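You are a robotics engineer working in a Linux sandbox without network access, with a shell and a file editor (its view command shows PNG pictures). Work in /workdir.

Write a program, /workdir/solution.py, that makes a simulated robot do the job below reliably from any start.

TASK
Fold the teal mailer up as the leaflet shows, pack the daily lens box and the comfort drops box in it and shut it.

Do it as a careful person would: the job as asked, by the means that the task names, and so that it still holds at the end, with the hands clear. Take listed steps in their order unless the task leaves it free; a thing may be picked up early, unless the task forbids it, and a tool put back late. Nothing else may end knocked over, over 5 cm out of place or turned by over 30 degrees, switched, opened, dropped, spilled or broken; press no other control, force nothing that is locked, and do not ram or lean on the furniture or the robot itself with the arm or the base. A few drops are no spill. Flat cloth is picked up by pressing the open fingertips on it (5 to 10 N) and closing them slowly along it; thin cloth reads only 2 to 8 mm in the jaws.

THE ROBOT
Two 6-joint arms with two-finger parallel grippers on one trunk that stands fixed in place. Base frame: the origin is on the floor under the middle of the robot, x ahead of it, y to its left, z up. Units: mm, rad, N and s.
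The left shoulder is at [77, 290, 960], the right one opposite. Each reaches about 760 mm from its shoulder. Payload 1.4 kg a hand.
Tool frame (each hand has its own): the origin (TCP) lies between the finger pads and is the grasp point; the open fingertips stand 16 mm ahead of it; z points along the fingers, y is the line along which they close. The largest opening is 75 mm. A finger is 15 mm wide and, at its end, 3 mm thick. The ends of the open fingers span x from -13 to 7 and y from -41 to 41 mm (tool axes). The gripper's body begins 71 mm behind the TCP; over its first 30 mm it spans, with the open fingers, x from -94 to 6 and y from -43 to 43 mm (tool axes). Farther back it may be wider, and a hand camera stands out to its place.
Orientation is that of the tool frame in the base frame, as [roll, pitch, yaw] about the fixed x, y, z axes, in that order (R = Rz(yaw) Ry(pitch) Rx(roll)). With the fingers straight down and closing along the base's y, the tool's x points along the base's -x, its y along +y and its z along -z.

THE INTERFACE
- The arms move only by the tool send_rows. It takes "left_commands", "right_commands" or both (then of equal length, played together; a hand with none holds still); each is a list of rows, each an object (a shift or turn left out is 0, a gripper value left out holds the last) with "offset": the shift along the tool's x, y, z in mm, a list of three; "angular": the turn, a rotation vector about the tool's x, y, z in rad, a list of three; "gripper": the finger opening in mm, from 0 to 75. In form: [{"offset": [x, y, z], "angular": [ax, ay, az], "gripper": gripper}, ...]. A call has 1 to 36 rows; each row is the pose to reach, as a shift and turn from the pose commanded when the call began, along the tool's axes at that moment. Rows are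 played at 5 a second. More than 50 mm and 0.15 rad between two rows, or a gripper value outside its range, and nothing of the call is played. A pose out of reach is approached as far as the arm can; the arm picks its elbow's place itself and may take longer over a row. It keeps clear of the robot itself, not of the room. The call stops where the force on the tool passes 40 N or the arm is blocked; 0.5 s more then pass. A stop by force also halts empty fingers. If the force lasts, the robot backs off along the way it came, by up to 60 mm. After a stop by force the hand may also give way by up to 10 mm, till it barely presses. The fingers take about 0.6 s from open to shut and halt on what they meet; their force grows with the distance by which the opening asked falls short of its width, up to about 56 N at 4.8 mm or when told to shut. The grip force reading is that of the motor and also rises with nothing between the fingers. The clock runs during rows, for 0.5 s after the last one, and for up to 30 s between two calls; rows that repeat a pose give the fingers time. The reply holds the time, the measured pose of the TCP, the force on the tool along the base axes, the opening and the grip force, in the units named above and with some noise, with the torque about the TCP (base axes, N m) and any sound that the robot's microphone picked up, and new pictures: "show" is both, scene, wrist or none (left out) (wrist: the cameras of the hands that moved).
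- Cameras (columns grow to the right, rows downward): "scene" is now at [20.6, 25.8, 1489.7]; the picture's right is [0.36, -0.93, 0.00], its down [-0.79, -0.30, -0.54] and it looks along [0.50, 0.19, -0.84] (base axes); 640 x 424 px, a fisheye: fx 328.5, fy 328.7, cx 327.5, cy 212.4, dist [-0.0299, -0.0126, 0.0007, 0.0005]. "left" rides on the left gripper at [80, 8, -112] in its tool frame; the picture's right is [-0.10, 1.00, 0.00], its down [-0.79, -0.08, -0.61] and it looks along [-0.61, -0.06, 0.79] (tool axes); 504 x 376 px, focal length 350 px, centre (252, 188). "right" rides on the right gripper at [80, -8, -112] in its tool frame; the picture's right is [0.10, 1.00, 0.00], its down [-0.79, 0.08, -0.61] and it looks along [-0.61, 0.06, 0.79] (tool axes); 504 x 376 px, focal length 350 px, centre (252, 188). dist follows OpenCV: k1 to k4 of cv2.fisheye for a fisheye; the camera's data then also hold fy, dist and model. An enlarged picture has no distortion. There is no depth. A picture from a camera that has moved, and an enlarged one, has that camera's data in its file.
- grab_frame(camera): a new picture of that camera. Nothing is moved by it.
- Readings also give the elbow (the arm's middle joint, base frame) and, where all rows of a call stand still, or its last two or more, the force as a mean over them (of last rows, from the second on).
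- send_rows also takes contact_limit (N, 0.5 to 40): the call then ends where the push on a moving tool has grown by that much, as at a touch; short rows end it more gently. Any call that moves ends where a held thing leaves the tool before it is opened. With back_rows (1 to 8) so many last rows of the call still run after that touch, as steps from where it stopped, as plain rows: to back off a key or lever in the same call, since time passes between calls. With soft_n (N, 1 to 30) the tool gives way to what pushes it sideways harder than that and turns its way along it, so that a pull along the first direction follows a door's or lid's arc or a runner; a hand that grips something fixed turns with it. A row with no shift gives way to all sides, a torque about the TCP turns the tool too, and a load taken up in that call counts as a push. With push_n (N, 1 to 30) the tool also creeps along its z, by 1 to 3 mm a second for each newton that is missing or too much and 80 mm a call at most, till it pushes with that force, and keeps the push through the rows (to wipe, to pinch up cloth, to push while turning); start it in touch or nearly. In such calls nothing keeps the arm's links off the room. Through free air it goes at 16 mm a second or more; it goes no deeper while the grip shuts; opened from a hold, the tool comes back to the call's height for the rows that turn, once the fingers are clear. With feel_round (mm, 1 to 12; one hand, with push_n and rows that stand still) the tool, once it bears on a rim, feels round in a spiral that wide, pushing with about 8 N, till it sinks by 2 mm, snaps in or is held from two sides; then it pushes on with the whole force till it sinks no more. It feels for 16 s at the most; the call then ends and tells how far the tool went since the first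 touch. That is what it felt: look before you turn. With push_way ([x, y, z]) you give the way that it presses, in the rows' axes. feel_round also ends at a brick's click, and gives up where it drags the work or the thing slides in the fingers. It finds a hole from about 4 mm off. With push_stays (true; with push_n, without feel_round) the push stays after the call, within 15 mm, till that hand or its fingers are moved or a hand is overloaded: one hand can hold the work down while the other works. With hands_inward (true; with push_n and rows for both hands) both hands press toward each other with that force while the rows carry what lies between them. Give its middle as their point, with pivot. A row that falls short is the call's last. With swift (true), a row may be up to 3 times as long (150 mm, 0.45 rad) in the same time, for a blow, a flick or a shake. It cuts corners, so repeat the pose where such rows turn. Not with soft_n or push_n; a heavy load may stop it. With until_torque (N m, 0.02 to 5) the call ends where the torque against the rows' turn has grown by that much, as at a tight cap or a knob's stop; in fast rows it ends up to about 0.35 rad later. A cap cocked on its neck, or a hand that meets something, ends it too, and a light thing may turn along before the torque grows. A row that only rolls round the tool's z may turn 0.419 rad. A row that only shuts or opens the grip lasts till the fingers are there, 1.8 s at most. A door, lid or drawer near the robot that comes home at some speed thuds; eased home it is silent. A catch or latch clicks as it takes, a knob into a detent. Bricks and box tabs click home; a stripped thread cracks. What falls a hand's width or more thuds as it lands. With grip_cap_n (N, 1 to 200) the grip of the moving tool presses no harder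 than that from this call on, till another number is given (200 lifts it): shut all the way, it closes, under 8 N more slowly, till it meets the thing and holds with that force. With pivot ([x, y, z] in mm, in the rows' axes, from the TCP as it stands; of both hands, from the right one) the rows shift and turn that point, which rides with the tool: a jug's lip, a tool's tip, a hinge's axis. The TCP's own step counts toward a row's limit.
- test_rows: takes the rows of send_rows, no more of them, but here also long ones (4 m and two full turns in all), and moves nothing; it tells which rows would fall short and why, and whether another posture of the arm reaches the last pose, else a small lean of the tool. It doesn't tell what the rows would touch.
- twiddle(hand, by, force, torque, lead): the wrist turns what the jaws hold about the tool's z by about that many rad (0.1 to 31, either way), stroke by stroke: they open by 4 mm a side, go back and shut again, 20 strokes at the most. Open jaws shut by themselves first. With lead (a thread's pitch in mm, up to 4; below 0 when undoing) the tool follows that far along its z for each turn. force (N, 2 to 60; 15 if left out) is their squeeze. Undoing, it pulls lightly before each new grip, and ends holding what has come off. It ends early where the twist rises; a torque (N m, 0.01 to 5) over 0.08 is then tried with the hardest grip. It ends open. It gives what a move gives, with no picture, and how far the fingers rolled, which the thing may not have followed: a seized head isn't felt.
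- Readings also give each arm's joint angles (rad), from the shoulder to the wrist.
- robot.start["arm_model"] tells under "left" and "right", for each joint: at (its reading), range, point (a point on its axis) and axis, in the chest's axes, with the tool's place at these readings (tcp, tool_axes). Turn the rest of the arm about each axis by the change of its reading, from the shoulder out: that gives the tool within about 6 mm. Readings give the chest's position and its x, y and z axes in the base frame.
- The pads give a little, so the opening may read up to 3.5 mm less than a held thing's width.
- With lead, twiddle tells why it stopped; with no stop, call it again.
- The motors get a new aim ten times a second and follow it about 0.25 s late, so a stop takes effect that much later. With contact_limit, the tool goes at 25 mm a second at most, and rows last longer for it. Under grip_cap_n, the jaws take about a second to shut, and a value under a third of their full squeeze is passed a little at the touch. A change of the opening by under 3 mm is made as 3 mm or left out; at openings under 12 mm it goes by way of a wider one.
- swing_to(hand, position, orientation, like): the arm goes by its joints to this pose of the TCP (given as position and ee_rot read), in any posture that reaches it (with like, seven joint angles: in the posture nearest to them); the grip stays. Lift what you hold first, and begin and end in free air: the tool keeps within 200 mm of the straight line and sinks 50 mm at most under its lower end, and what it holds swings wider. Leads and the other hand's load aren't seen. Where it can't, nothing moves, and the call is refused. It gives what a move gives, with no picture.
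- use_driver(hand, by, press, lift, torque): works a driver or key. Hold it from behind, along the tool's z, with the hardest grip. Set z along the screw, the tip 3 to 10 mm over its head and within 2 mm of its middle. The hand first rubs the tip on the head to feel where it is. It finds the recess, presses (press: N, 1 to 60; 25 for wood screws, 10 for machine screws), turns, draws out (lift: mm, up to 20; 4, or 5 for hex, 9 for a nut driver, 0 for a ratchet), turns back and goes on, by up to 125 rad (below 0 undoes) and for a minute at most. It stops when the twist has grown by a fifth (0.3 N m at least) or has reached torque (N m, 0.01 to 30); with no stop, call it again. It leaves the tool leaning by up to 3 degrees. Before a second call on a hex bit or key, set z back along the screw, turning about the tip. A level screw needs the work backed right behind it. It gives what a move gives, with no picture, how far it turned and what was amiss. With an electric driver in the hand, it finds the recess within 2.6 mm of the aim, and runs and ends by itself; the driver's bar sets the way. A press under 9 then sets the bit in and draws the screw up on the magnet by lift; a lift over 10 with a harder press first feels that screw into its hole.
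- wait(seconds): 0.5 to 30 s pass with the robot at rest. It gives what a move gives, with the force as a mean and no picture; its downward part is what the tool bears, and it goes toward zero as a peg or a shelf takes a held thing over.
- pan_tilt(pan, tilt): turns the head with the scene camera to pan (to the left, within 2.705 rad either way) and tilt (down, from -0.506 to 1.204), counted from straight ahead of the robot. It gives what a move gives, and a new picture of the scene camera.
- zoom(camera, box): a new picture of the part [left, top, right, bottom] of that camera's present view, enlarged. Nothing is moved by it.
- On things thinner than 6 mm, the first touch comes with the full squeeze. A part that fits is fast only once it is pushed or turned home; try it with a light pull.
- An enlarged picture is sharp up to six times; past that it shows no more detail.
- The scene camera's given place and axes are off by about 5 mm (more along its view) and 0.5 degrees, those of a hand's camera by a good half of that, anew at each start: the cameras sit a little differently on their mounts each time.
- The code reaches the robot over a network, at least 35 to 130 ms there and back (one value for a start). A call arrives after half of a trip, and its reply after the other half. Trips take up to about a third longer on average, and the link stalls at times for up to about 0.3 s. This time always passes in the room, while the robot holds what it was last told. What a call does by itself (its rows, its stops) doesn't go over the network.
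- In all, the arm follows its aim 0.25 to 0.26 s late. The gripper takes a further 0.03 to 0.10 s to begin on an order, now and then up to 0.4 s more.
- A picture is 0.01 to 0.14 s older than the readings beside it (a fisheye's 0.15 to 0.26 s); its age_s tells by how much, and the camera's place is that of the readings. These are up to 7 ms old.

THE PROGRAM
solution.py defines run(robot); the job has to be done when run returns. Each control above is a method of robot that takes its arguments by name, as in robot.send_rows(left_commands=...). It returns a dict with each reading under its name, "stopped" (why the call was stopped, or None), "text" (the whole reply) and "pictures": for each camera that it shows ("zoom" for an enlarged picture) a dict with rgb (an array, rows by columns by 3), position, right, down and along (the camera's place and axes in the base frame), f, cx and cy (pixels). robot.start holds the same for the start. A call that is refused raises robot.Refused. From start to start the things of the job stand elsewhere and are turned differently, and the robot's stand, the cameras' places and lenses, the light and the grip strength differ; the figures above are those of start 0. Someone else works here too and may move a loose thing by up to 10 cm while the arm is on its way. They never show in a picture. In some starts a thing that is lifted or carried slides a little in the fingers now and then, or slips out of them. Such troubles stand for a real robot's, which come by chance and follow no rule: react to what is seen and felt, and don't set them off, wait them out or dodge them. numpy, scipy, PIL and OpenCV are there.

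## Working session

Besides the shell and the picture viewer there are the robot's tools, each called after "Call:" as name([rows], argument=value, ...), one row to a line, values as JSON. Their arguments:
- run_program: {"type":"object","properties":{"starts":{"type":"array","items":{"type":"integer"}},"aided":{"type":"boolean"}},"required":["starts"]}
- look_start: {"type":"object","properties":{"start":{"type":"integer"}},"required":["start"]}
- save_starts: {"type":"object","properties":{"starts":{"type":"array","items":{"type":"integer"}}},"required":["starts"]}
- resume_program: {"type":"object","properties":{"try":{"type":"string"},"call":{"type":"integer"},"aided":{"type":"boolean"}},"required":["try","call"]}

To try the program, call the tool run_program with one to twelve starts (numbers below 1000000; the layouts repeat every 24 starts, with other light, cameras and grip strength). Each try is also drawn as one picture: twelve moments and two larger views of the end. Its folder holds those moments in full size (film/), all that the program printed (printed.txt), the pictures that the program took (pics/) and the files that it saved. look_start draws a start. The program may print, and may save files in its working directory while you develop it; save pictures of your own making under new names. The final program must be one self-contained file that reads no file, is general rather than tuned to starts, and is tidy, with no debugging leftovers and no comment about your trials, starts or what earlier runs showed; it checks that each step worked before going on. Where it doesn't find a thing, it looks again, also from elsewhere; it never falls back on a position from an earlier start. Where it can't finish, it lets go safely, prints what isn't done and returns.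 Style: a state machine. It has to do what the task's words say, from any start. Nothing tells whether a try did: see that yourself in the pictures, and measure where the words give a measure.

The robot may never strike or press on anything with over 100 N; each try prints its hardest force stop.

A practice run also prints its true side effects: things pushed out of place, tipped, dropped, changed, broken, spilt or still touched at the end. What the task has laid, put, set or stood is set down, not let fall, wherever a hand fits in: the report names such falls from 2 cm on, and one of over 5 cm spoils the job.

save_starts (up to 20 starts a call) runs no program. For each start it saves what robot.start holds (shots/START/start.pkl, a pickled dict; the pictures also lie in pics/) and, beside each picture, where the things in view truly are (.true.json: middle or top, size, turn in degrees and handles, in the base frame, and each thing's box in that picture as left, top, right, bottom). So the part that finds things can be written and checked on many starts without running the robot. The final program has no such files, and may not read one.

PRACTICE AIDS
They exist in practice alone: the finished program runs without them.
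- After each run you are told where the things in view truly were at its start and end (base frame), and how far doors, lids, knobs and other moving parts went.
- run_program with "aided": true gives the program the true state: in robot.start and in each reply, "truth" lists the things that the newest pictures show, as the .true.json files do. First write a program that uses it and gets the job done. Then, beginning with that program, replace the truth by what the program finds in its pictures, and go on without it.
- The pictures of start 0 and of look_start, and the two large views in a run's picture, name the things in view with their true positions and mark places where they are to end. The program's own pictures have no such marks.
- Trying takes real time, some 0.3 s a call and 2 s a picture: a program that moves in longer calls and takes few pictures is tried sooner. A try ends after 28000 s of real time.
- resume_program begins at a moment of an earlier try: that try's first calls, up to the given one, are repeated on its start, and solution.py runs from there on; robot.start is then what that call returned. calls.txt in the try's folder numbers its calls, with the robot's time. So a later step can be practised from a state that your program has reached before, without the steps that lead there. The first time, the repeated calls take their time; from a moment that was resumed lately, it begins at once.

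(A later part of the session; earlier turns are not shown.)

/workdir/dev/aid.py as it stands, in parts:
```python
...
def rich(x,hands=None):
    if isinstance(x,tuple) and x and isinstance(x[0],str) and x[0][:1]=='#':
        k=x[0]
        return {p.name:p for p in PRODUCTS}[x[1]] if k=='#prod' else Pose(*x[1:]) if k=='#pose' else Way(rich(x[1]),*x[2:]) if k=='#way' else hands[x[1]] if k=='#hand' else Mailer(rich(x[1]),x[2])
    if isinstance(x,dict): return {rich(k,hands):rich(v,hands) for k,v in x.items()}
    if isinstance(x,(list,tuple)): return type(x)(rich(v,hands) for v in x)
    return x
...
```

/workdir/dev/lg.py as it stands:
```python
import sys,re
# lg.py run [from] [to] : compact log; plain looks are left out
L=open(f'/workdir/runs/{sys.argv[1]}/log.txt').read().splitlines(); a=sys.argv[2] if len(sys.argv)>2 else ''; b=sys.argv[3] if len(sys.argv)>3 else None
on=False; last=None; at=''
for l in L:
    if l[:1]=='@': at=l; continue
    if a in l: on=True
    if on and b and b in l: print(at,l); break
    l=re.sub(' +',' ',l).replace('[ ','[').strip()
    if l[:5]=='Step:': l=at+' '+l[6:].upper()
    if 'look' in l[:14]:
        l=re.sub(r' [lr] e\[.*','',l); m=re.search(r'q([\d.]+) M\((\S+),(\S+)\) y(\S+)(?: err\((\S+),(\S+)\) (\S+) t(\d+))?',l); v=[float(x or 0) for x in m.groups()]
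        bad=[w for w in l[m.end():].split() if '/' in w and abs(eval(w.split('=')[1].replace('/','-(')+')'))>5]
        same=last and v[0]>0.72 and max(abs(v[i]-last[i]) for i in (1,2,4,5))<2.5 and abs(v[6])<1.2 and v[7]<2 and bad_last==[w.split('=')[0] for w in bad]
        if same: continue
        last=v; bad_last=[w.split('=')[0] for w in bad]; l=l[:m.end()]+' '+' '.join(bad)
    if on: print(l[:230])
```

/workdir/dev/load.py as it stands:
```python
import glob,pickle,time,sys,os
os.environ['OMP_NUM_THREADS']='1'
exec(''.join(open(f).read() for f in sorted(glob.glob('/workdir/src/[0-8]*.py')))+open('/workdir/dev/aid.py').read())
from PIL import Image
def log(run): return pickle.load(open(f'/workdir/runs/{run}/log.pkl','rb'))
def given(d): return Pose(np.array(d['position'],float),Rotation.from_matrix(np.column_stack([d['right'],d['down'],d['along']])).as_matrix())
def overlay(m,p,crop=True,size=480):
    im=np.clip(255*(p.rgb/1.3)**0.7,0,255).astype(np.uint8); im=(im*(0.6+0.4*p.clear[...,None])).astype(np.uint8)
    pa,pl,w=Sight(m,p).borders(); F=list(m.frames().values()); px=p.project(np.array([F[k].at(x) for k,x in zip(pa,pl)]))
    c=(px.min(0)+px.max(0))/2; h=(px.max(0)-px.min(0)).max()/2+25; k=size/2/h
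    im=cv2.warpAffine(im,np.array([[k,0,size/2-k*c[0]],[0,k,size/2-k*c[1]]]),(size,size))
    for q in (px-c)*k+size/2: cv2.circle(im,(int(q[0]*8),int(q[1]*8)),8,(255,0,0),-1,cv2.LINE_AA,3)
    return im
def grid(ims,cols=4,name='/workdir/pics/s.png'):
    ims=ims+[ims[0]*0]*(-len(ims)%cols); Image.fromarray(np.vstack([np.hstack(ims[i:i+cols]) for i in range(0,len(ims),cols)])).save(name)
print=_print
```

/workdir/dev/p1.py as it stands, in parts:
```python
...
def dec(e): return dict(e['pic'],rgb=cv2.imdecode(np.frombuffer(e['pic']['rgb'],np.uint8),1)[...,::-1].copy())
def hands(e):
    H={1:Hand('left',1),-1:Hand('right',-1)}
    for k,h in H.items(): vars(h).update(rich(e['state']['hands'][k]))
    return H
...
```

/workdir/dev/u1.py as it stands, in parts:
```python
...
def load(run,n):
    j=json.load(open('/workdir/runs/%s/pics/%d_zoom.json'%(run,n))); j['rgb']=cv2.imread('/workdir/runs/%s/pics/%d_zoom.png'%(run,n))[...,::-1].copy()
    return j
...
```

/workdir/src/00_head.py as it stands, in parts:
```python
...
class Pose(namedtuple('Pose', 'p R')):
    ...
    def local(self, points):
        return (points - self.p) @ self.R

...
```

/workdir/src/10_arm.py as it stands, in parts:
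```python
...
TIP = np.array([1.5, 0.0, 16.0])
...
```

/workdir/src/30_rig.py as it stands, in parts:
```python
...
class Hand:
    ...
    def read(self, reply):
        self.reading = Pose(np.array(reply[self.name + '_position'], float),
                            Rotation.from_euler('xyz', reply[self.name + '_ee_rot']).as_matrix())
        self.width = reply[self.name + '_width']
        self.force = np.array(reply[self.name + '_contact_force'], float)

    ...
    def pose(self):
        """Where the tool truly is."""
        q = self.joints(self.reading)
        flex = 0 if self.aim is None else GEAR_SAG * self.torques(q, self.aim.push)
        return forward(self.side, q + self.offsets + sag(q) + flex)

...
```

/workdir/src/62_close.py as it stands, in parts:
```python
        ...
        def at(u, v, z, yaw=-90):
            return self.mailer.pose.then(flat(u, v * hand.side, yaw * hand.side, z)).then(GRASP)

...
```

```bash
cd /workdir && cat src/70_machine.py dev/aid.py dev/inject.py dev/work.py; ls runs | tail -20
```

```text
# ---------------------------------------------------------------- the state machine

TRIES_A_STEP, MISHAPS_IN_A_ROW = 4, 6

# A step that lasts is not gone back to once it has been seen to be done.
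Step = namedtuple('Step', 'name done work lasts', defaults=(True,))


def steps_of(job):
    """The steps in their order, each with whether the latest look shows it to be done."""
    yield Step('survey the table', job.bench is not None, job.survey)
    angles, sides = job.mailer.angles, {1: 'left', -1: 'right'}
    for product in PRODUCTS if len(job.latched) < 2 else ():
        yield Step(f'lay the {product.name} aside', not job.in_the_way(product, job.lying[product]),
                   partial(job.move_aside, product), False)
    yield Step('raise the back wall', angles['back'] > 30, job.raise_back_wall)
    yield Step('bring the mailer within reach', job.near(job.bench, *BENCH_TOLERANCES) or angles['lid'] > 20,
               job.bring_to_bench, False)
    yield Step('raise the front wall', angles['front'] > 30, job.raise_front_wall)
    yield Step('fold the front wall up', angles['front'] > 76, job.crease_front_wall)
    yield Step('fold the back wall up', angles['back'] > 72, job.crease_back_wall)
    for side, name in sides.items():
        yield Step(f'fold the {name} ears in', min(angles['front ear', side], angles['back ear', side]) > EAR_FOLDED,
                   partial(job.crease_ears, side))
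    for side, name in sides.items():
        yield Step(f'roll the {name} side wall in', side in job.latched, partial(job.roll_side_wall, side))
    yield Step('bend the lid back', angles['lid'] < -6, job.open_lid)
    for product in PRODUCTS:
        yield Step(f'pack the {product.name}', product in job.packed, partial(job.pack, product))
    for side, name in sides.items():
        yield Step(f'bend the {name} wing in', angles['wing', side] > 74, partial(job.crease_wing, side))
    yield Step('open the lid again', angles['lid'] < 20 or job.tucked(), job.reopen_lid, False)
    yield Step('bend the tuck', job.tuck_set and angles['tuck'] > 42, job.crease_tuck, False)
    yield Step('shut the lid', job.lid_home and angles['lid'] > 78 and job.tucked(), job.shut_lid)


class Machine:
    """Looks, chooses the first step that is not done, carries it out, and looks again. Each state returns the next."""

    def __init__(self, job):
        self.job, self.step, self.passed, self.tries, self.mishaps = job, None, set(), Counter(), 0

    def choose(self):
        """Finds the first step that is not done."""
        for self.step in steps_of(self.job):
            if not self.step.done and self.step.name not in self.passed:
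                self.tries[self.step.name] += 1
                return self.work if self.tries[self.step.name] <= TRIES_A_STEP else self.give_up
            if self.step.lasts:
                self.passed.add(self.step.name)
        print('Done: the mailer is folded, packed and shut.')
        return None

    def work(self):
        """Carries the chosen step out."""
        print('Step:', self.step.name)
        self.step.work()
        self.mishaps = 0
        return self.inspect

    def inspect(self):
        """Sees what has come of it."""
        self.job.take_stock()
        return self.choose

    def recover(self):
        """Frees the hands after a mishap."""
        self.job.back_off()
        if self.job.bench is None:
            return self.choose
        with suppress(Trouble):     # the hands may still hide too much
            self.job.look()
        return self.inspect

    def give_up(self):
        """Lets go, takes the hands away and tells what is left."""
        with suppress(Exception):
            self.job.back_off()
            self.job.park()
        print('Not done:', self.step.name, 'and what comes after it.')

    def run(self):
        state = self.choose
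        while state:
            try:
                state = state()
            except Exception as trouble:    # whatever goes wrong, the hands have to let go
                print('Trouble:', trouble)
                self.mishaps += 1
                state = self.recover if self.mishaps < MISHAPS_IN_A_ROW else self.give_up


def run(robot):
    Machine(Job(robot)).run()
# ======== dev harness
import pickle, traceback, json
np.set_printoptions(precision=1, suppress=True, linewidth=200)
CAL0={-1:([-8.1,-13.0,6.0,-23.8,-14.4,30.2],[-3.5,2.2,2.3,-6.9,-3.1,0.4]),1:([14.7,-6.8,2.9,-30.1,40.4,42.7],[0.7,0.1,-0.7,-3.7,-3.6,-1.8])}
def tname(n):
    n=n[12:]
    for w,s in (('left ',1),('right ',-1)):
        if n.startswith(w): return ({'outer wall':'outer','inner wall':'inner','wall top':'top','lid wing':'wing'}.get(n[len(w):],n[len(w):]),s)
    return {'front wall':'front','back wall':'back','tuck flap':'tuck'}.get(n,n)
def short(k): return k if isinstance(k,str) else 'LR'[k[1]<0]+''.join(w[0] for w in k[0].split())
def things(t): return (t.get('things',[]) if isinstance(t,dict) else t) or []
def pix(c,P):
    d=np.asarray(P,float)-c['position']; x,y,z=d@c['right'],d@c['down'],d@c['along']
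    if c.get('model')=='fisheye':
        r=np.hypot(x,y)+1e-9; t=np.arctan2(r,z); k=c['dist']; td=t*(1+k[0]*t**2+k[1]*t**4+k[2]*t**6+k[3]*t**8)
        return np.array([c['cx']+c['f']*td*x/r,c['cy']+c['fy']*td*y/r])
    return np.array([c['cx']+c['f']*x/z,c['cy']+c['f']*y/z])
def tpose(truth):
    t=[t for t in truth if t['name']=='teal mailer']
    if not t: return None,None
    t=t[0]; return Pose(np.array([*t['centre'][:2],740.]),turn(Z,(t['yaw']+180)%180-90)),t
PRODS=[]; DIGITS=0; QUIET=[]
def tline(truth):
    p,t=tpose(truth); s='' if t is None else 'M(%d,%d,%d) y%d t%d '%(*t['centre'],(t['yaw']+180)%180-90,t['tilt'])
    return s+' '.join(sorted('%s=%.*f'%(short(tname(t['name'])),DIGITS,t['now']) for t in truth if 'now' in t and abs(t['now'])>1.5 and not any(w in t['name'] for w in QUIET)))+''.join(' %s(%d,%d,%d) y%d t%d'%(t['name'][:5],*t['centre'],t['yaw'],t['tilt']) for t in truth if t['name'][:5] in PRODS)
LOG=[]; OUT=[]
def say(*a):
    OUT.append(' '.join(map(str,a)))
_print=print
def print(*a):
    say(*a)
    if a[0] in('Trouble:','Not done:') or str(a[0]).startswith('Done'): _print(str(OUT[-1])[:160])
class Wrap:
    def __init__(s,r,n=0): s.r=r; s.start=r.start; s.Refused=r.Refused; s.n=n; s.last=None
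    def __getattr__(s,k):
        f=getattr(s.r,k)
        def g(**kw):
            s.n+=1; r=f(**kw)
            if k in('zoom','grab_frame'): s.last=(list(r['pictures'].values())[0],things(r.get('truth')))
            return r
        return g
def plain(x):
    if isinstance(x,Product): return ('#prod',x.name)
    if isinstance(x,Pose): return ('#pose',x.p,x.R)
    if isinstance(x,Way): return ('#way',plain(x.pose),x.grip,x.push)
    if isinstance(x,Mailer): return ('#mailer',plain(x.pose),dict(x.angles))
    if isinstance(x,Hand): return ('#hand',x.side)
    if isinstance(x,dict): return {plain(k):plain(v) for k,v in x.items()}
    if isinstance(x,(list,tuple)): return type(x)(map(plain,x))
    return x.copy() if isinstance(x,np.ndarray) else x
def rich(x,hands=None):
    if isinstance(x,tuple) and x and isinstance(x[0],str) and x[0][:1]=='#':
        k=x[0]
        return {p.name:p for p in PRODUCTS}[x[1]] if k=='#prod' else Pose(*x[1:]) if k=='#pose' else Way(rich(x[1]),*x[2:]) if k=='#way' else hands[x[1]] if k=='#hand' else Mailer(rich(x[1]),x[2])
    if isinstance(x,dict): return {rich(k,hands):rich(v,hands) for k,v in x.items()}
    if isinstance(x,(list,tuple)): return type(x)(rich(v,hands) for v in x)
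    return x
def now(t): return {tname(x['name']):x['now'] for x in t if 'now' in x and x['name'].startswith('teal')}
def sm(m,free): return 'M(%.0f,%.0f) y%.1f '%(*m.pose.p[:2],yaw_of(m.pose))+' '.join('%s=%.0f'%(short(k),m.angles[k]) for k in free)
NOTES=True
class Dev(Job):
    def state(s):
        return plain(dict(job={k:v for k,v in vars(s).items() if k not in('rig','eyes','hands','robot')},hands={k:dict(vars(h)) for k,h in s.hands.items()},fix=s.eyes.fix,scene={k:(np.zeros(v.shape,bool) if k=='rgb' else v) for k,v in s.eyes.scene.items()} if len(LOG)<3 else None,call=s.rig.robot.n,clock=s.rig.reply.get('clock')))
    def keep(s,tag,**k):
        pic,t=s.rig.robot.last or (None,[])
        if pic is not None and not isinstance(pic['rgb'],bytes): pic=dict(pic,rgb=cv2.imencode('.jpg',pic['rgb'][...,::-1],[cv2.IMWRITE_JPEG_QUALITY,96,cv2.IMWRITE_JPEG_SAMPLING_FACTOR,cv2.IMWRITE_JPEG_SAMPLING_FACTOR_444])[1].tobytes())
        LOG.append(dict(tag=tag,pic=pic,truth=t,state=s.state(),**plain(k))); return t
    def hl(s):
        return ' '.join('%s e%s F%s w%.1f'%(h.name[0],np.round(h.pose().at(TIP)-h.aim.pose.at(TIP)).astype(int),np.round(h.force).astype(int),h.width)+('' if not h.aim.push.any() else ' P%s'%np.round(h.aim.push).astype(int)) for h in s.hands.values() if np.linalg.norm(h.aim.pose.p-PARKED.mirrored(h.side).p)>20)
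    def note(s,tag,cam=None):
        if not NOTES: return
        if tag in('down','pinched'): return say('  .',tag,s.hl())
        if tag=='grip':
            h=s.carried[0]; P=h.pose().then(GRASP.inverted()); pic=s.eyes.from_hand(h); r=_fp(cam,pic,P.p[2]); t=[t for t in s.keep('grip',cam=pic.pose,level=P.p[2]) if t['name']==cam.name]
            return say('  [%d] grip'%(len(LOG)-1),'none' if r is None else '%s y%.0f'%(np.round(P.local(r.p)[:2],1),yaw_of(P.inverted().then(r))),'true %s t%d'%(np.round(P.local(np.array(t[0]['centre']))).astype(int),t[0]['tilt']) if t else '',s.hl())
        if cam: s.rig.robot.grab_frame(camera=cam)
        else: s.eyes.from_head(s.mailer.pose.at(20,0,50),200)
        t=s.keep(tag); say('  [%d] %s:'%(len(LOG)-1,tag),tline(t),'|',s.hl())
    def sightings(s,leeway):
        for i,(m,q) in enumerate(Job.sightings(s,leeway)):
            t=s.keep('look',seen=m,share=q,leeway=leeway); T,tt=tpose(t); a=now(t)
            say('  [%d] look%s q%.2f'%(len(LOG)-1,i or '',q),'M(%.0f,%.0f) y%.0f'%(*m.pose.p[:2],yaw_of(m.pose)),'' if T is None else 'err(%.0f,%.0f) %.1f t%d'%(*(m.pose.p-T.p)[:2],yaw_of(m.pose)-yaw_of(T),tt['tilt']),
                ' '.join('%s=%.0f%s'%(short(k),m.angles[k],'/%.0f'%a[k] if k in a else '') for k in m.angles if k in s.free or abs(a.get(k,m.angles[k])-m.angles[k])>4),s.hl())
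            yield m,q
_cal=Eyes.calibrate
def cal(s,bearings):
    D.keep('cal',bearings=[tuple(b) for b in bearings]); _cal(s,bearings); say('  cal',len(bearings),[np.round(h.offsets*1000).astype(int).tolist() for h in s.rig.hands.values()])
Eyes.calibrate=cal
_fp=find_product
def find_product(product,picture,level=TABLE,expected=None):
    r=_fp(product,picture,level,expected)
    if 'D' in globals():
        t=[t for t in D.keep('find',seen=r,cam=picture.pose,level=level) if t['name']==product.name]
        was=D.lying.get(product)
        if r is None or was is None or r.gap(was)[0]>2.5: say('  [%d] find'%(len(LOG)-1),product.name[:5],'none' if r is None else '(%.0f,%.0f) y%.0f'%(*r.p[:2],yaw_of(r)),'true (%d,%d,%d) y%d t%d'%(*t[0]['centre'],t[0]['yaw'],t[0]['tilt']) if t else '')
    return r
_fl=fit_lid
def fit_lid(m,p):
    r,q=_fl(m,p)
    if 'D' in globals():
        a=now(D.keep('lid',seen=r,cam=p.pose)); say('  [%d] side q%.2f lid=%.0f/%.0f tuck=%.0f/%.0f'%(len(LOG)-1,q,r.angles['lid'],a.get('lid',999),r.angles['tuck'],a.get('tuck',999)),np.round(r.pose.p-m.pose.p))
    return r,q
_take=Rig.take
def take(s,reply):
    t=[l[:150] for l in reply.get('text','').split('\n') if l.startswith('heard')]
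    if t: say('  SOUND',t)
    if reply.get('stopped'): say('  STOP',reply['stopped'][:70])
    return _take(s,reply)
Rig.take=take
class DevMachine(Machine):
    stop=None
    def choose(s):
        s.job.keep('choose',passed=sorted(s.passed)); say('@%d [%d] t=%s'%(s.job.rig.robot.n,len(LOG)-1,s.job.rig.reply.get('clock'))); flush(False)
        r=Machine.choose(s)
        if s.step and s.stop and any(w in s.step.name for w in s.stop): return None
        return r
    def recover(s):
        say('  at',s.job.hl())
        if s.job.mailer: s.job.note('trouble')
        return Machine.recover(s)
    def work(s):
        try: return Machine.work(s)
        except Trouble as e: say('  from',[(f.name,f.lineno) for f in traceback.extract_tb(e.__traceback__)][2:6]); raise
def flush(all=True):
    open('log.txt','w').write('\n'.join(OUT)+'\n')
    if all: pickle.dump(LOG,open('log.pkl','wb'))
def restore(robot,*runs):
    if not isinstance(runs[-1],int):
        found=[(abs(e['state']['clock']-robot.start['clock'])+sum(np.abs(np.array(e['state']['hands'][k]['reading'][1])-robot.start[n+'_position']).max() for k,n in ((1,'left'),(-1,'right'))),r,i) for r in runs for i,e in enumerate(pickle.load(open('/workdir/runs/%s/log.pkl'%r,'rb'))) if e['tag']=='choose']
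        runs=min(found)[1:]; say('resumed',min(found))
    run,i=runs
    L=pickle.load(open('/workdir/runs/%s/log.pkl'%run,'rb')); st=L[i]['state']; w=Wrap(robot,st['call'])
    d=Dev.__new__(Dev); d.rig=r=Rig.__new__(Rig); d.eyes=e=Eyes.__new__(Eyes); r.robot=e.robot=w; e.rig=r; r.clicks=0; r.reply=robot.start
    r.left,r.right=Hand('left',1),Hand('right',-1); d.hands=r.hands={1:r.left,-1:r.right}
    for k,h in r.hands.items(): vars(h).update(rich(st['hands'][k]))
    d.lid_down=bool(st["job"].get("swings")); d.lid_home=False; d.tuck_set=st["job"]["mailer"][2]["tuck"]>42; r.clicks=2*len(st["job"]["latched"]); PASSED[:]=L[i].get('passed',[]); vars(d).update(rich(st['job'],r.hands)); e.fix=rich(st['fix']); e.scene=[x['state']['scene'] for x in L[:3] if x['state']['scene']][-1]
    return d
import glob
PASSED=[]; RESUME=None; STOP=None
def work(d): m=DevMachine(d); m.stop=STOP; m.passed=set(PASSED); m.run()
def run(robot):
    global D
    D=d=restore(robot,*RESUME) if RESUME else Dev(Wrap(robot))
    try: work(d)
    except Exception as e:
        _print('ERR',[(f.name,f.lineno) for f in traceback.extract_tb(e.__traceback__)][1:],repr(e)[:500])
    finally: say('end t=%s'%d.rig.reply.get('clock')); flush()
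# fault injection, keyed by the layout
LAYOUT={0:(461,-58),1:(483,-112),2:(457,23),3:(421,-84),4:(429,-5),5:(431,53),6:(476,39),7:(460,-26),8:(415,-24),9:(433,83),10:(473,-134),11:(413,138)}
FAULTS={}; ACTIVE=[]
_run=run
def run(robot):
    if not RESUME:
        c=tpose(things(robot.start.get('truth')))[1]['centre']; n=min(LAYOUT,key=lambda n:np.hypot(*np.subtract(LAYOUT[n],c[:2])))
        ACTIVE[:]=FAULTS.get(n,[]); say('layout',n,ACTIVE)
    _run(robot)
def fault(name):
    if name in ACTIVE: ACTIVE.remove(name); say('  FAULT',name); return True
def seat_tabs(s,hand):
    if fault('seat%d'%(len(s.latched)+1)): return False
    return Job.seat_tabs(s,hand)
Dev.seat_tabs=seat_tabs
def swing_lid(s,w,h):
    keep=LID_WAY[:]
    if fault('miss'): LID_WAY[:]=[(a,min(b,72),c) for a,b,c in keep]
    try: return Job.swing_lid(s,w,h)
    finally: LID_WAY[:]=keep
Dev.swing_lid=swing_lid
def carry(s,product,poses):
    for i,pose in enumerate(poses):
        hand=s.carried[0]
        if len(poses)==4 and i>=1 and fault('drop%d%s'%(i,product.name[0])):
            s.rig.move(hand,hand.aim.pose.toward(pose,0.55),pace=25); s.rig.set_grip(hand,70); s.rig.set_grip(hand,0,newtons=10); s.note('dropped')
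        Job.carry(s,product,[pose])
Dev.carry=carry
PRODS[:]=[]
_go=Rig.go
TRACE=[]
NOTES=False
def go(s,paths,**k):
    _go(s,paths,**k)
    if TRACE and len(paths)==1 and TRACE[0] in paths and TRACE[1]>0: TRACE[1]-=1; D.note('t')
Rig.go=go
def crease_wing(s,side):
    global NOTES
    NOTES=True; TRACE[:]=[s.hands[side],13]
    try: Job.crease_wing(s,side)
    finally: TRACE[:]=[]
Dev.crease_wing=crease_wing
STOP=['the tuck']
065_start6
066_start0
066_start1
066_start10
066_start3
066_start9
067_start1
068_start0
069_start12
069_start13
069_start14
069_start15
069_start16
070_start15
071_start15
072_start15
073_start12
073_start13
073_start14
073_start16
```

```bash
cd /workdir && cat dev/lg2.sh; echo; cut -c1-260 runs/073_start16/log.txt | sed -n '/roll the left/,$p' | head -90
```

```text
#!/bin/bash
python3 /workdir/dev/lg.py "$@" | sed -E 's/ (Lbe|Lfe|Rbe|Rfe)=(89|90|91)\b//g; s/ [LR]o=90 [LR]t=(79|8[0-5])\b//g; s/ [LR]i=(9[5-9]|100)\b//g' | cut -c1-215

Step: roll the left side wall in
  [71] look q0.95 M(394,52) y-0 err(9,0) 0.6 t0 front=85/86 back=64/64 Lfe=88/89 Lbe=87/86 Rfe=89/88 Rbe=89/88 Rw=0/4 r e[ 0 -1 -1] F[-2 -3  0] w36.1
  [72] look q0.84 M(395,52) y-1 err(10,-0) -0.2 t0 front=87/88 back=65/65 Lfe=89/89 Lbe=87/86 Lo=0/12 Lt=0/7 Li=0/6 Rfe=89/88 Rbe=89/88 l e[ 1  1 -3] F[ 1  3 -3] w0.0 r e[-2 -2 -3] F[-1 -1 33] w2.2 P[  0   0 -20]
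  [73] look q0.85 M(395,52) y-1 err(10,1) 0.0 t0 front=87/88 back=65/65 Lfe=90/90 Lbe=87/100 Lo=105/90 Lt=68/71 Li=26/21 Rfe=89/88 Rbe=89/88 l e[ 0  2 -1] F[-1  2  5] w46.8 P[ 0  0 -3] r e[0 5 3] F[ 0  0 -2] w30.2
  [74] look q0.48 M(416,48) y-3 err(34,-1) -0.2 t0 front=67 back=85/78 Lfe=86/94 Lbe=87/99 Lo=92/90 Lt=68/73 Li=26/20 Rfe=89/88 Rbe=89/89 l e[-1  0 -1] F[0 2 3] w46.8 P[ 0  0 -3] r e[ 4 -2  2] F[-4 -4 24] w2.2 P[  0   0 -16]
  [75] look1 q0.20 M(373,37) y5 err(-9,-12) 8.5 t0 front=75 back=73/78 Lfe=88/94 Lbe=84/99 Lo=122/90 Lt=67/73 Li=25/20 Rfe=89/88 Rbe=89/89 l e[-1  0 -1] F[0 2 3] w46.8 P[ 0  0 -3] r e[ 4 -2  2] F[-4 -4 24] w2.2 P[  0   0 -16]
  [76] look2 q0.81 M(392,49) y-3 err(10,0) -0.0 t0 front=87 back=78/78 Lfe=90/94 Lbe=87/99 Lo=104/90 Lt=67/73 Li=26/20 Rfe=89/88 Rbe=89/89 l e[-1  0 -1] F[0 2 3] w46.8 P[ 0  0 -3] r e[ 4 -2  2] F[-4 -4 24] w2.2 P[  0   0 -16]
  [77] look q0.91 M(391,51) y-2 err(10,-0) 0.5 t0 front=87/86 back=78 Lfe=88/89 Lbe=88/87 Lo=51/52 Lt=48/42 Li=65/70 Rfe=89 Rbe=89 
@766 [80] t=681.8
Step: roll the left side wall in
  [81] look q0.94 M(390,51) y-2 err(9,-0) 0.8 t0 front=87/86 back=78/79 Lfe=86/89 Lbe=88/87 Lo=51 Lt=51 Li=63/70 Rfe=89/88 Rbe=89/88 r e[ 0 -1  0] F[-3 -2  0] w36.1
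  [82] look q0.89 M(394,50) y-3 err(10,-1) 0.0 t0 front=87/87 back=78/78 Lfe=86/89 Lbe=87/87 Lo=51 Lt=51 Li=64/70 Rfe=89/88 Rbe=89/88 r e[ 1 -2 -3] F[-1 -1 27] w2.2 P[  0   0 -20]
  [83] look q0.90 M(395,51) y-3 err(10,-0) -0.0 t0 front=86/87 back=78/78 Lfe=85/89 Lbe=87/86 Lo=80/79 Lt=83/43 Li=40/72 Rfe=89/88 Rbe=89/88 l e[ 2 -1  0] F[-1  1  1] w42.6 r e[1 2 0] F[ 0  0 -3] w30.2
  [84] look q0.85 M(396,49) y-3 err(10,-0) 0.5 t0 front=86 back=91/92 Lfe=88/89 Lbe=87/89 Lo=77/76 Lt=81/43 Li=38/74 Rfe=89/88 Rbe=89/90 l e[2 1 0] F[-1  1  2] w42.8 r e[-2  0 -3] F[-2  0 21] w2.2 P[  0   0 -16]
  STOP stopped in row 3 (left hand): the force on the tool passed its limit a
  from [('roll_side_wall', 1709), ('seat_tabs', 1676), ('move', 501), ('go', 2250)]
Trouble: a move was stopped: stopped in row 3 (left hand): the force on the tool passed its limit at 44 N (the readings are from after the stop); the commanded pose is now the measured one
  at l e[0 0 0] F[-6  5  9] w33.0 r e[0 0 0] F[-1 -2  7] w2.2
  [85] look q0.89 M(407,46) y-8 err(9,1) 1.0 t0 front=85/86 back=79 Lfe=88/89 Lbe=87/87 Lo=50/52 Lt=41/21 Li=69/79 Rfe=89/88 Rbe=89/86 l e[-2  1 -4] F[ 3  0 -2] w47.6 r e[-2 -2 -1] F[ 2  0 -3] w18.2
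  [86] look q0.91 M(407,46) y-8 err(9,1) 0.8 t0 front=86/86 back=79 Lfe=86/89 Lbe=87/87 Lo=50/52 Lt=41/21 Li=62/79 Rfe=89 Rbe=87 
@852 [89] t=747.8
Step: bring the mailer within reach
  [90] look q0.93 M(408,46) y-8 err(10,1) 0.6 t0 front=86/86 back=79/80 Lfe=86/89 Lbe=87/87 Lo=51/52 Lt=41/21 Li=60/79 Rfe=88/88 Rbe=87/86 l e[-1  0  0] F[-3  1 -1] w35.8
  [91] look q0.92 M(386,49) y-1 err(8,0) 0.4 t0 front=86/86 back=77 Lfe=88/89 Lbe=87/87 Lo=41/42 Lt=39/21 Li=63/79 Rfe=89 Rbe=88 
@881 [94] t=773.5
Step: roll the left side wall in
  [95] look q0.94 M(387,49) y-0 err(9,0) 0.5 t0 front=86/86 back=77/78 Lfe=88/89 Lbe=86/87 Lo=40 Lt=39 Li=63/79 Rfe=89/88 Rbe=88/86 r e[-3 -1 -1] F[-1 -2  0] w36.1
  [96] look q0.92 M(388,50) y-1 err(9,-1) 0.1 t0 front=87/87 back=77/78 Lfe=88/89 Lbe=86/86 Lo=40/42 Lt=39 Li=63 Rfe=89/88 Rbe=88/86 r e[ 0 -4 -5] F[-1 -1 30] w2.2 P[  0   0 -20]
  [97] look q0.90 M(389,51) y-1 err(10,1) -0.3 t0 front=86/87 back=77/78 Lfe=87/89 Lbe=86/86 Lo=78/77 Lt=83/25 Li=40/89 Rfe=89/88 Rbe=88/86 l e[0 0 1] F[-2  2  2] w42.8 r e[ 3  2 -2] F[ 1  0 -3] w30.2
  [98] look q0.86 M(391,50) y-1 err(10,1) -0.2 t0 front=86 back=90/92 Lfe=85/89 Lbe=86/89 Lo=77/75 Lt=82/26 Li=37/91 Rfe=89/88 Rbe=88/90 l e[1 2 1] F[-1  1  1] w42.8 r e[-2  0 -3] F[-1 -1 26] w2.2 P[  0   0 -16]
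  STOP stopped in row 2 (left hand): the force on the tool passed its limit a
  from [('roll_side_wall', 1705), ('strive', 514), ('go', 2250), ('go', 498)]
Trouble: a move was stopped: stopped in row 2 (left hand): the force on the tool passed its limit at 47 N (the readings are from after the stop); the commanded pose is now the measured one
  at l e[0 0 0] F[-7  4 14] w43.4 r e[0 0 0] F[0 0 7] w2.2
  [99] look q0.57 M(417,49) y-2 err(36,-0) -0.7 t0 front=108/87 back=86 Lfe=85/89 Lbe=86 Lo=50/52 Lt=42/21 Li=68/79 Rfe=89/88 Rbe=88/88 l e[-1  2 -4] F[ 1 -1 -3] w42.8 r e[-2 -1 -5] F[ 2  2 -2] w18.2
  [100] look1 q0.54 M(417,48) y-2 err(36,-1) -0.7 t0 front=108/87 back=86 Lfe=85/89 Lbe=86 Lo=74/52 Lt=83/21 Li=37/79 Rfe=89/88 Rbe=88/88 l e[-1  2 -4] F[ 1 -1 -3] w42.8 r e[-2 -1 -5] F[ 2  2 -2] w18.2
  [101] look2 q0.57 M(417,48) y-2 err(36,-1) -0.7 t0 front=108/87 back=86 Lfe=85/89 Lbe=86 Lo=57/52 Lt=59/21 Li=54/79 Rfe=89/88 Rbe=88/88 l e[-1  2 -4] F[ 1 -1 -3] w42.8 r e[-2 -1 -5] F[ 2  2 -2] w18.2
  [102] look3 q0.50 M(415,54) y-5 err(34,5) -4.3 t0 front=104/87 back=86 Lfe=85/89 Lbe=86 Lo=50/52 Lt=42/21 Li=68/79 Rfe=89/88 Rbe=88/88 l e[-1  2 -4] F[ 1 -1 -3] w42.8 r e[-2 -1 -5] F[ 2  2 -2] w18.2
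  [103] look4 q0.45 M(415,54) y-6 err(34,5) -4.5 t0 front=90/87 back=86 Lfe=85/89 Lbe=86 Lo=77/52 Lt=83/21 Li=37/79 Rfe=89/88 Rbe=88/88 l e[-1  2 -4] F[ 1 -1 -3] w42.8 r e[-2 -1 -5] F[ 2  2 -2] w18.2
  [104] look5 q0.50 M(415,54) y-5 err(34,5) -4.1 t0 front=104/87 back=86 Lfe=85/89 Lbe=86 Lo=60/52 Lt=62/21 Li=51/79 Rfe=89/88 Rbe=88/88 l e[-1  2 -4] F[ 1 -1 -3] w42.8 r e[-2 -1 -5] F[ 2  2 -2] w18.2
  [105] look q0.88 M(390,49) y-1 err(9,-0) 0.1 t0 front=86/87 back=78 Lfe=85/89 Lbe=90/87 Lo=50/52 Lt=39/21 Li=64/79 Rfe=89 Rbe=89 
@967 [108] t=839.3
Step: roll the left side wall in
  [109] look q0.89 M(390,49) y-1 err(9,0) 0.3 t0 front=86/87 back=79/80 Lfe=85/89 Lbe=90/87 Lo=50 Lt=41 Li=62/79 Rfe=89/88 Rbe=89/88 r e[-2  1 -2] F[-3 -2  0] w36.1
  [110] look q0.88 M(392,49) y-1 err(9,0) 0.1 t0 front=86/86 back=78/79 Lfe=85/89 Lbe=90/87 Lo=50 Lt=40 Li=63/79 Rfe=89/88 Rbe=89/88 r e[ 0 -1 -1] F[-4 -3 28] w2.2 P[  0   0 -20]
  [111] look q0.93 M(392,49) y-1 err(9,0) 0.7 t0 front=85/86 back=77/79 Lfe=87/89 Lbe=90/86 Lo=79/78 Lt=83/26 Li=43/90 Rfe=89/88 Rbe=89/88 l e[-2 -1 -1] F[-1  1  1] w43.1 r e[2 5 1] F[ 0  0 -2] w30.2
  [112] look q0.87 M(394,48) y-1 err(10,0) 0.5 t0 front=85 back=90/92 Lfe=87/89 Lbe=90/89 Lo=78/76 Lt=80/26 Li=41/91 Rfe=89/88 Rbe=89/90 l e[-1  0  0] F[-1  0  1] w43.1 r e[ 0  0 -1] F[-2 -3 24] w2.2 P[  0   0 -16]
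  STOP stopped in row 5 (left hand): the force on the tool passed its limit a
  from [('roll_side_wall', 1707), ('ease', 522), ('go', 2250), ('go', 498)]
Trouble: a move was stopped: stopped in row 5 (left hand): the force on the tool passed its limit at 42 N (the readings are from after the stop); the commanded pose is now the measured one
  at l e[0 0 0] F[-8  6 14] w33.9 r e[0 0 0] F[ 2 -1  6] w2.2
  [113] look q0.89 M(403,45) y-5 err(10,-0) 0.5 t0 front=85/86 back=79 Lfe=87/89 Lbe=90/87 Lo=50/52 Lt=42/21 Li=68/80 Rfe=89/88 Rbe=89/88 l e[-2  1 -6] F[ 2  0 -1] w48.4 r e[-2 -1 -4] F[ 3  2 -1] w18.2
  [114] look q0.91 M(402,45) y-5 err(9,-0) 0.3 t0 front=86 back=78 Lfe=87/89 Lbe=89/87 Lo=50/52 Lt=39/21 Li=64/80 Rfe=88 Rbe=89 
@1053 [117] t=905.2
Step: bring the mailer within reach
  [118] look q0.91 M(403,45) y-5 err(10,0) 0.1 t0 front=86/86 back=78/80 Lfe=87/89 Lbe=89/87 Lo=50/52 Lt=39/21 Li=64/80 Rfe=87/88 Rbe=88/88 l e[ 0  2 -2] F[-3  2  1] w36.4
  [119] look q0.94 M(392,50) y-0 err(9,1) 0.7 t0 front=85/85 back=76 Lfe=89/89 Lbe=87/87 Lo=39/41 Lt=43/20 Li=59/80 Rfe=89 Rbe=89 
@1082 [122] t=930.4
Not done: roll the left side wall in and what comes after it.
end t=930.4
```

```bash
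cd /workdir && cat src/00_head.py | sed -n 1,132p; cat dev/ed.py dev/p1.py
```

```text
"""Folds the teal mailer, packs the lens box and the drops box in it and shuts it.

Units are mm, N and s; the angles of creases and of leaning tools are in degrees.
The mailer's own frame has its origin on the table under the middle of its base,
u toward the lid, v to the left and z up.
"""
from collections import Counter, namedtuple
from contextlib import suppress
from functools import partial
from itertools import product as every

import cv2
import numpy as np
from scipy.optimize import least_squares
from scipy.spatial.transform import Rotation

X, Y, Z = np.eye(3)
MIRROR = np.diag([1.0, -1.0, 1.0])
TABLE = 740.0


class Trouble(Exception):
    """A step could not be carried out as planned."""


# ---------------------------------------------------------------- geometry

def unit(v):
    return np.asarray(v, float) / np.linalg.norm(v)


def cross(a, b):
    return np.array([a[1] * b[2] - a[2] * b[1], a[2] * b[0] - a[0] * b[2], a[0] * b[1] - a[1] * b[0]])


def sind(degrees):
    return np.sin(np.radians(degrees))


def cosd(degrees):
    return np.cos(np.radians(degrees))


def rotation(vector):
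    return cv2.Rodrigues(np.asarray(vector, float))[0]


def rotation_vector(matrix):
    return Rotation.from_matrix(matrix).as_rotvec()


def turn(axis, degrees):
    return rotation(np.asarray(axis, float) * np.radians(degrees))


def pointing(fingers, closing):
    """Tool axes with the fingers along one direction, closing as nearly as can be along another."""
    z = unit(fingers)
    y = unit(closing - z * (z @ closing))
    return np.column_stack([cross(y, z), y, z])


def leaning(toward, tilt, camera):
    """Tool axes for fingers that point down, tilted toward one bearing, with the camera at another."""
    return turn([sind(toward), -cosd(toward), 0], tilt) @ turn(Z, camera) @ np.diag([1.0, -1.0, -1.0])


def steps(start, end, step):
    return np.linspace(start, end, int(np.ceil(abs(end - start) / step)) + 1)


def pairs(items):
    return zip(items, items[1:])


def between(start, end, step):
    """Tuples of numbers from start to end, none of which changes by more than a step at a time."""
    return np.linspace(start, end, int(np.abs(np.subtract(end, start)).max() / step) + 2)


class Pose(namedtuple('Pose', 'p R')):
    """A place and its axes."""

    def at(self, *point):
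        return self.p + self.R @ np.ravel(point)

    def map(self, points):
        return self.p + points @ self.R.T

    def local(self, points):
        return (points - self.p) @ self.R

    def then(self, other):
        return Pose(self.at(other.p), self.R @ other.R)

    def inverted(self):
        return Pose(-self.p @ self.R, self.R.T)

    def shifted(self, by):
        return Pose(self.p + by, self.R)

    def toward(self, other, share):
        swing = rotation_vector(self.R.T @ other.R)
        return Pose(self.p + share * (other.p - self.p), self.R @ rotation(share * swing))

    def gap(self, other):
        """Distance in mm and angle in rad to another pose."""
        return np.linalg.norm(other.p - self.p), np.linalg.norm(rotation_vector(self.R.T @ other.R))

    def mirrored(self, side):
        return self if side > 0 else Pose(MIRROR @ self.p, MIRROR @ self.R @ MIRROR)


ORIGIN = Pose(np.zeros(3), np.eye(3))


def flat(x, y, yaw, z=0.0):
    return Pose(np.array([x, y, z]), turn(Z, yaw))


def on_table(x, y, yaw):
    return flat(x, y, yaw, TABLE)


def yaw_of(pose):
    return np.degrees(np.arctan2(pose.R[1, 0], pose.R[0, 0]))


def levelled(pose):
    return on_table(*pose.p[:2], yaw_of(pose))


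def sub(f,*pairs):
    f='/workdir/src/'+f if '/' not in f else f
    import glob; f=glob.glob(f+'*')[0]; s=open(f).read()
    for a,b in zip(pairs[::2],pairs[1::2]):
        assert a in s,(f,a)
        s=s.replace(a,b)
    open(f,'w').write(s)
def cut(f,a,b,new):
    import glob; f=glob.glob('/workdir/src/'+f+'*')[0]; s=open(f).read(); i=s.index(a); j=s.index(b,i) if b else len(s)
    open(f,'w').write(s[:i]+new+s[j:])
exec(open('/workdir/dev/load.py').read())
def dec(e): return dict(e['pic'],rgb=cv2.imdecode(np.frombuffer(e['pic']['rgb'],np.uint8),1)[...,::-1].copy())
def hands(e):
    H={1:Hand('left',1),-1:Hand('right',-1)}
    for k,h in H.items(): vars(h).update(rich(e['state']['hands'][k]))
    return H
def pic(e):
    p=Picture(dec(e),rich(e['cam']))
    for h in hands(e).values(): p.blank_out(*arm_balls(h.side,h.joints(h.pose()),max(h.width,0)))
    return p
```

```bash
cd /workdir && cat dev/load.py | head -20; cat > /tmp/v1.py <<'E'
exec(open('/workdir/dev/p1.py').read())
import pickle
L=pickle.load(open('/workdir/runs/073_start16/log.pkl','rb'))
ims=[dec(L[i])['rgb'] for i in (73,76,84)]
print([i.shape for i in ims])
h=min(i.shape[0] for i in ims)
im=np.hstack([i[:h] for i in ims])
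cv2.imwrite('/tmp/v1.png',im[...,::-1])
for i in (73,76,84):
    H=hands(L[i]); m=rich(L[i]['seen'])
    print(i,[np.round(m.pose.local(h.pose().at(TIP)),1) for h in H.values()])
E
python3 /tmp/v1.py
```

```text
import glob,pickle,time,sys,os
os.environ['OMP_NUM_THREADS']='1'
exec(''.join(open(f).read() for f in sorted(glob.glob('/workdir/src/[0-8]*.py')))+open('/workdir/dev/aid.py').read())
from PIL import Image
def log(run): return pickle.load(open(f'/workdir/runs/{run}/log.pkl','rb'))
def given(d): return Pose(np.array(d['position'],float),Rotation.from_matrix(np.column_stack([d['right'],d['down'],d['along']])).as_matrix())
def overlay(m,p,crop=True,size=480):
    im=np.clip(255*(p.rgb/1.3)**0.7,0,255).astype(np.uint8); im=(im*(0.6+0.4*p.clear[...,None])).astype(np.uint8)
    pa,pl,w=Sight(m,p).borders(); F=list(m.frames().values()); px=p.project(np.array([F[k].at(x) for k,x in zip(pa,pl)]))
    c=(px.min(0)+px.max(0))/2; h=(px.max(0)-px.min(0)).max()/2+25; k=size/2/h
    im=cv2.warpAffine(im,np.array([[k,0,size/2-k*c[0]],[0,k,size/2-k*c[1]]]),(size,size))
    for q in (px-c)*k+size/2: cv2.circle(im,(int(q[0]*8),int(q[1]*8)),8,(255,0,0),-1,cv2.LINE_AA,3)
    return im
def grid(ims,cols=4,name='/workdir/pics/s.png'):
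    ims=ims+[ims[0]*0]*(-len(ims)%cols); Image.fromarray(np.vstack([np.hstack(ims[i:i+cols]) for i in range(0,len(ims),cols)])).save(name)
print=_print
[(640, 640, 3), (640, 640, 3), (640, 640, 3)]
73 [array([-8.6, 87.1, 71. ]), array([-56.1, -35.9,  88.7])]
76 [array([-9.1, 86.2, 70.9]), array([ 41.9, -83.1,  31. ])]
84 [array([-7.9, 83.2, 65. ]), array([ 29.1, -83.3,  25. ])]
```

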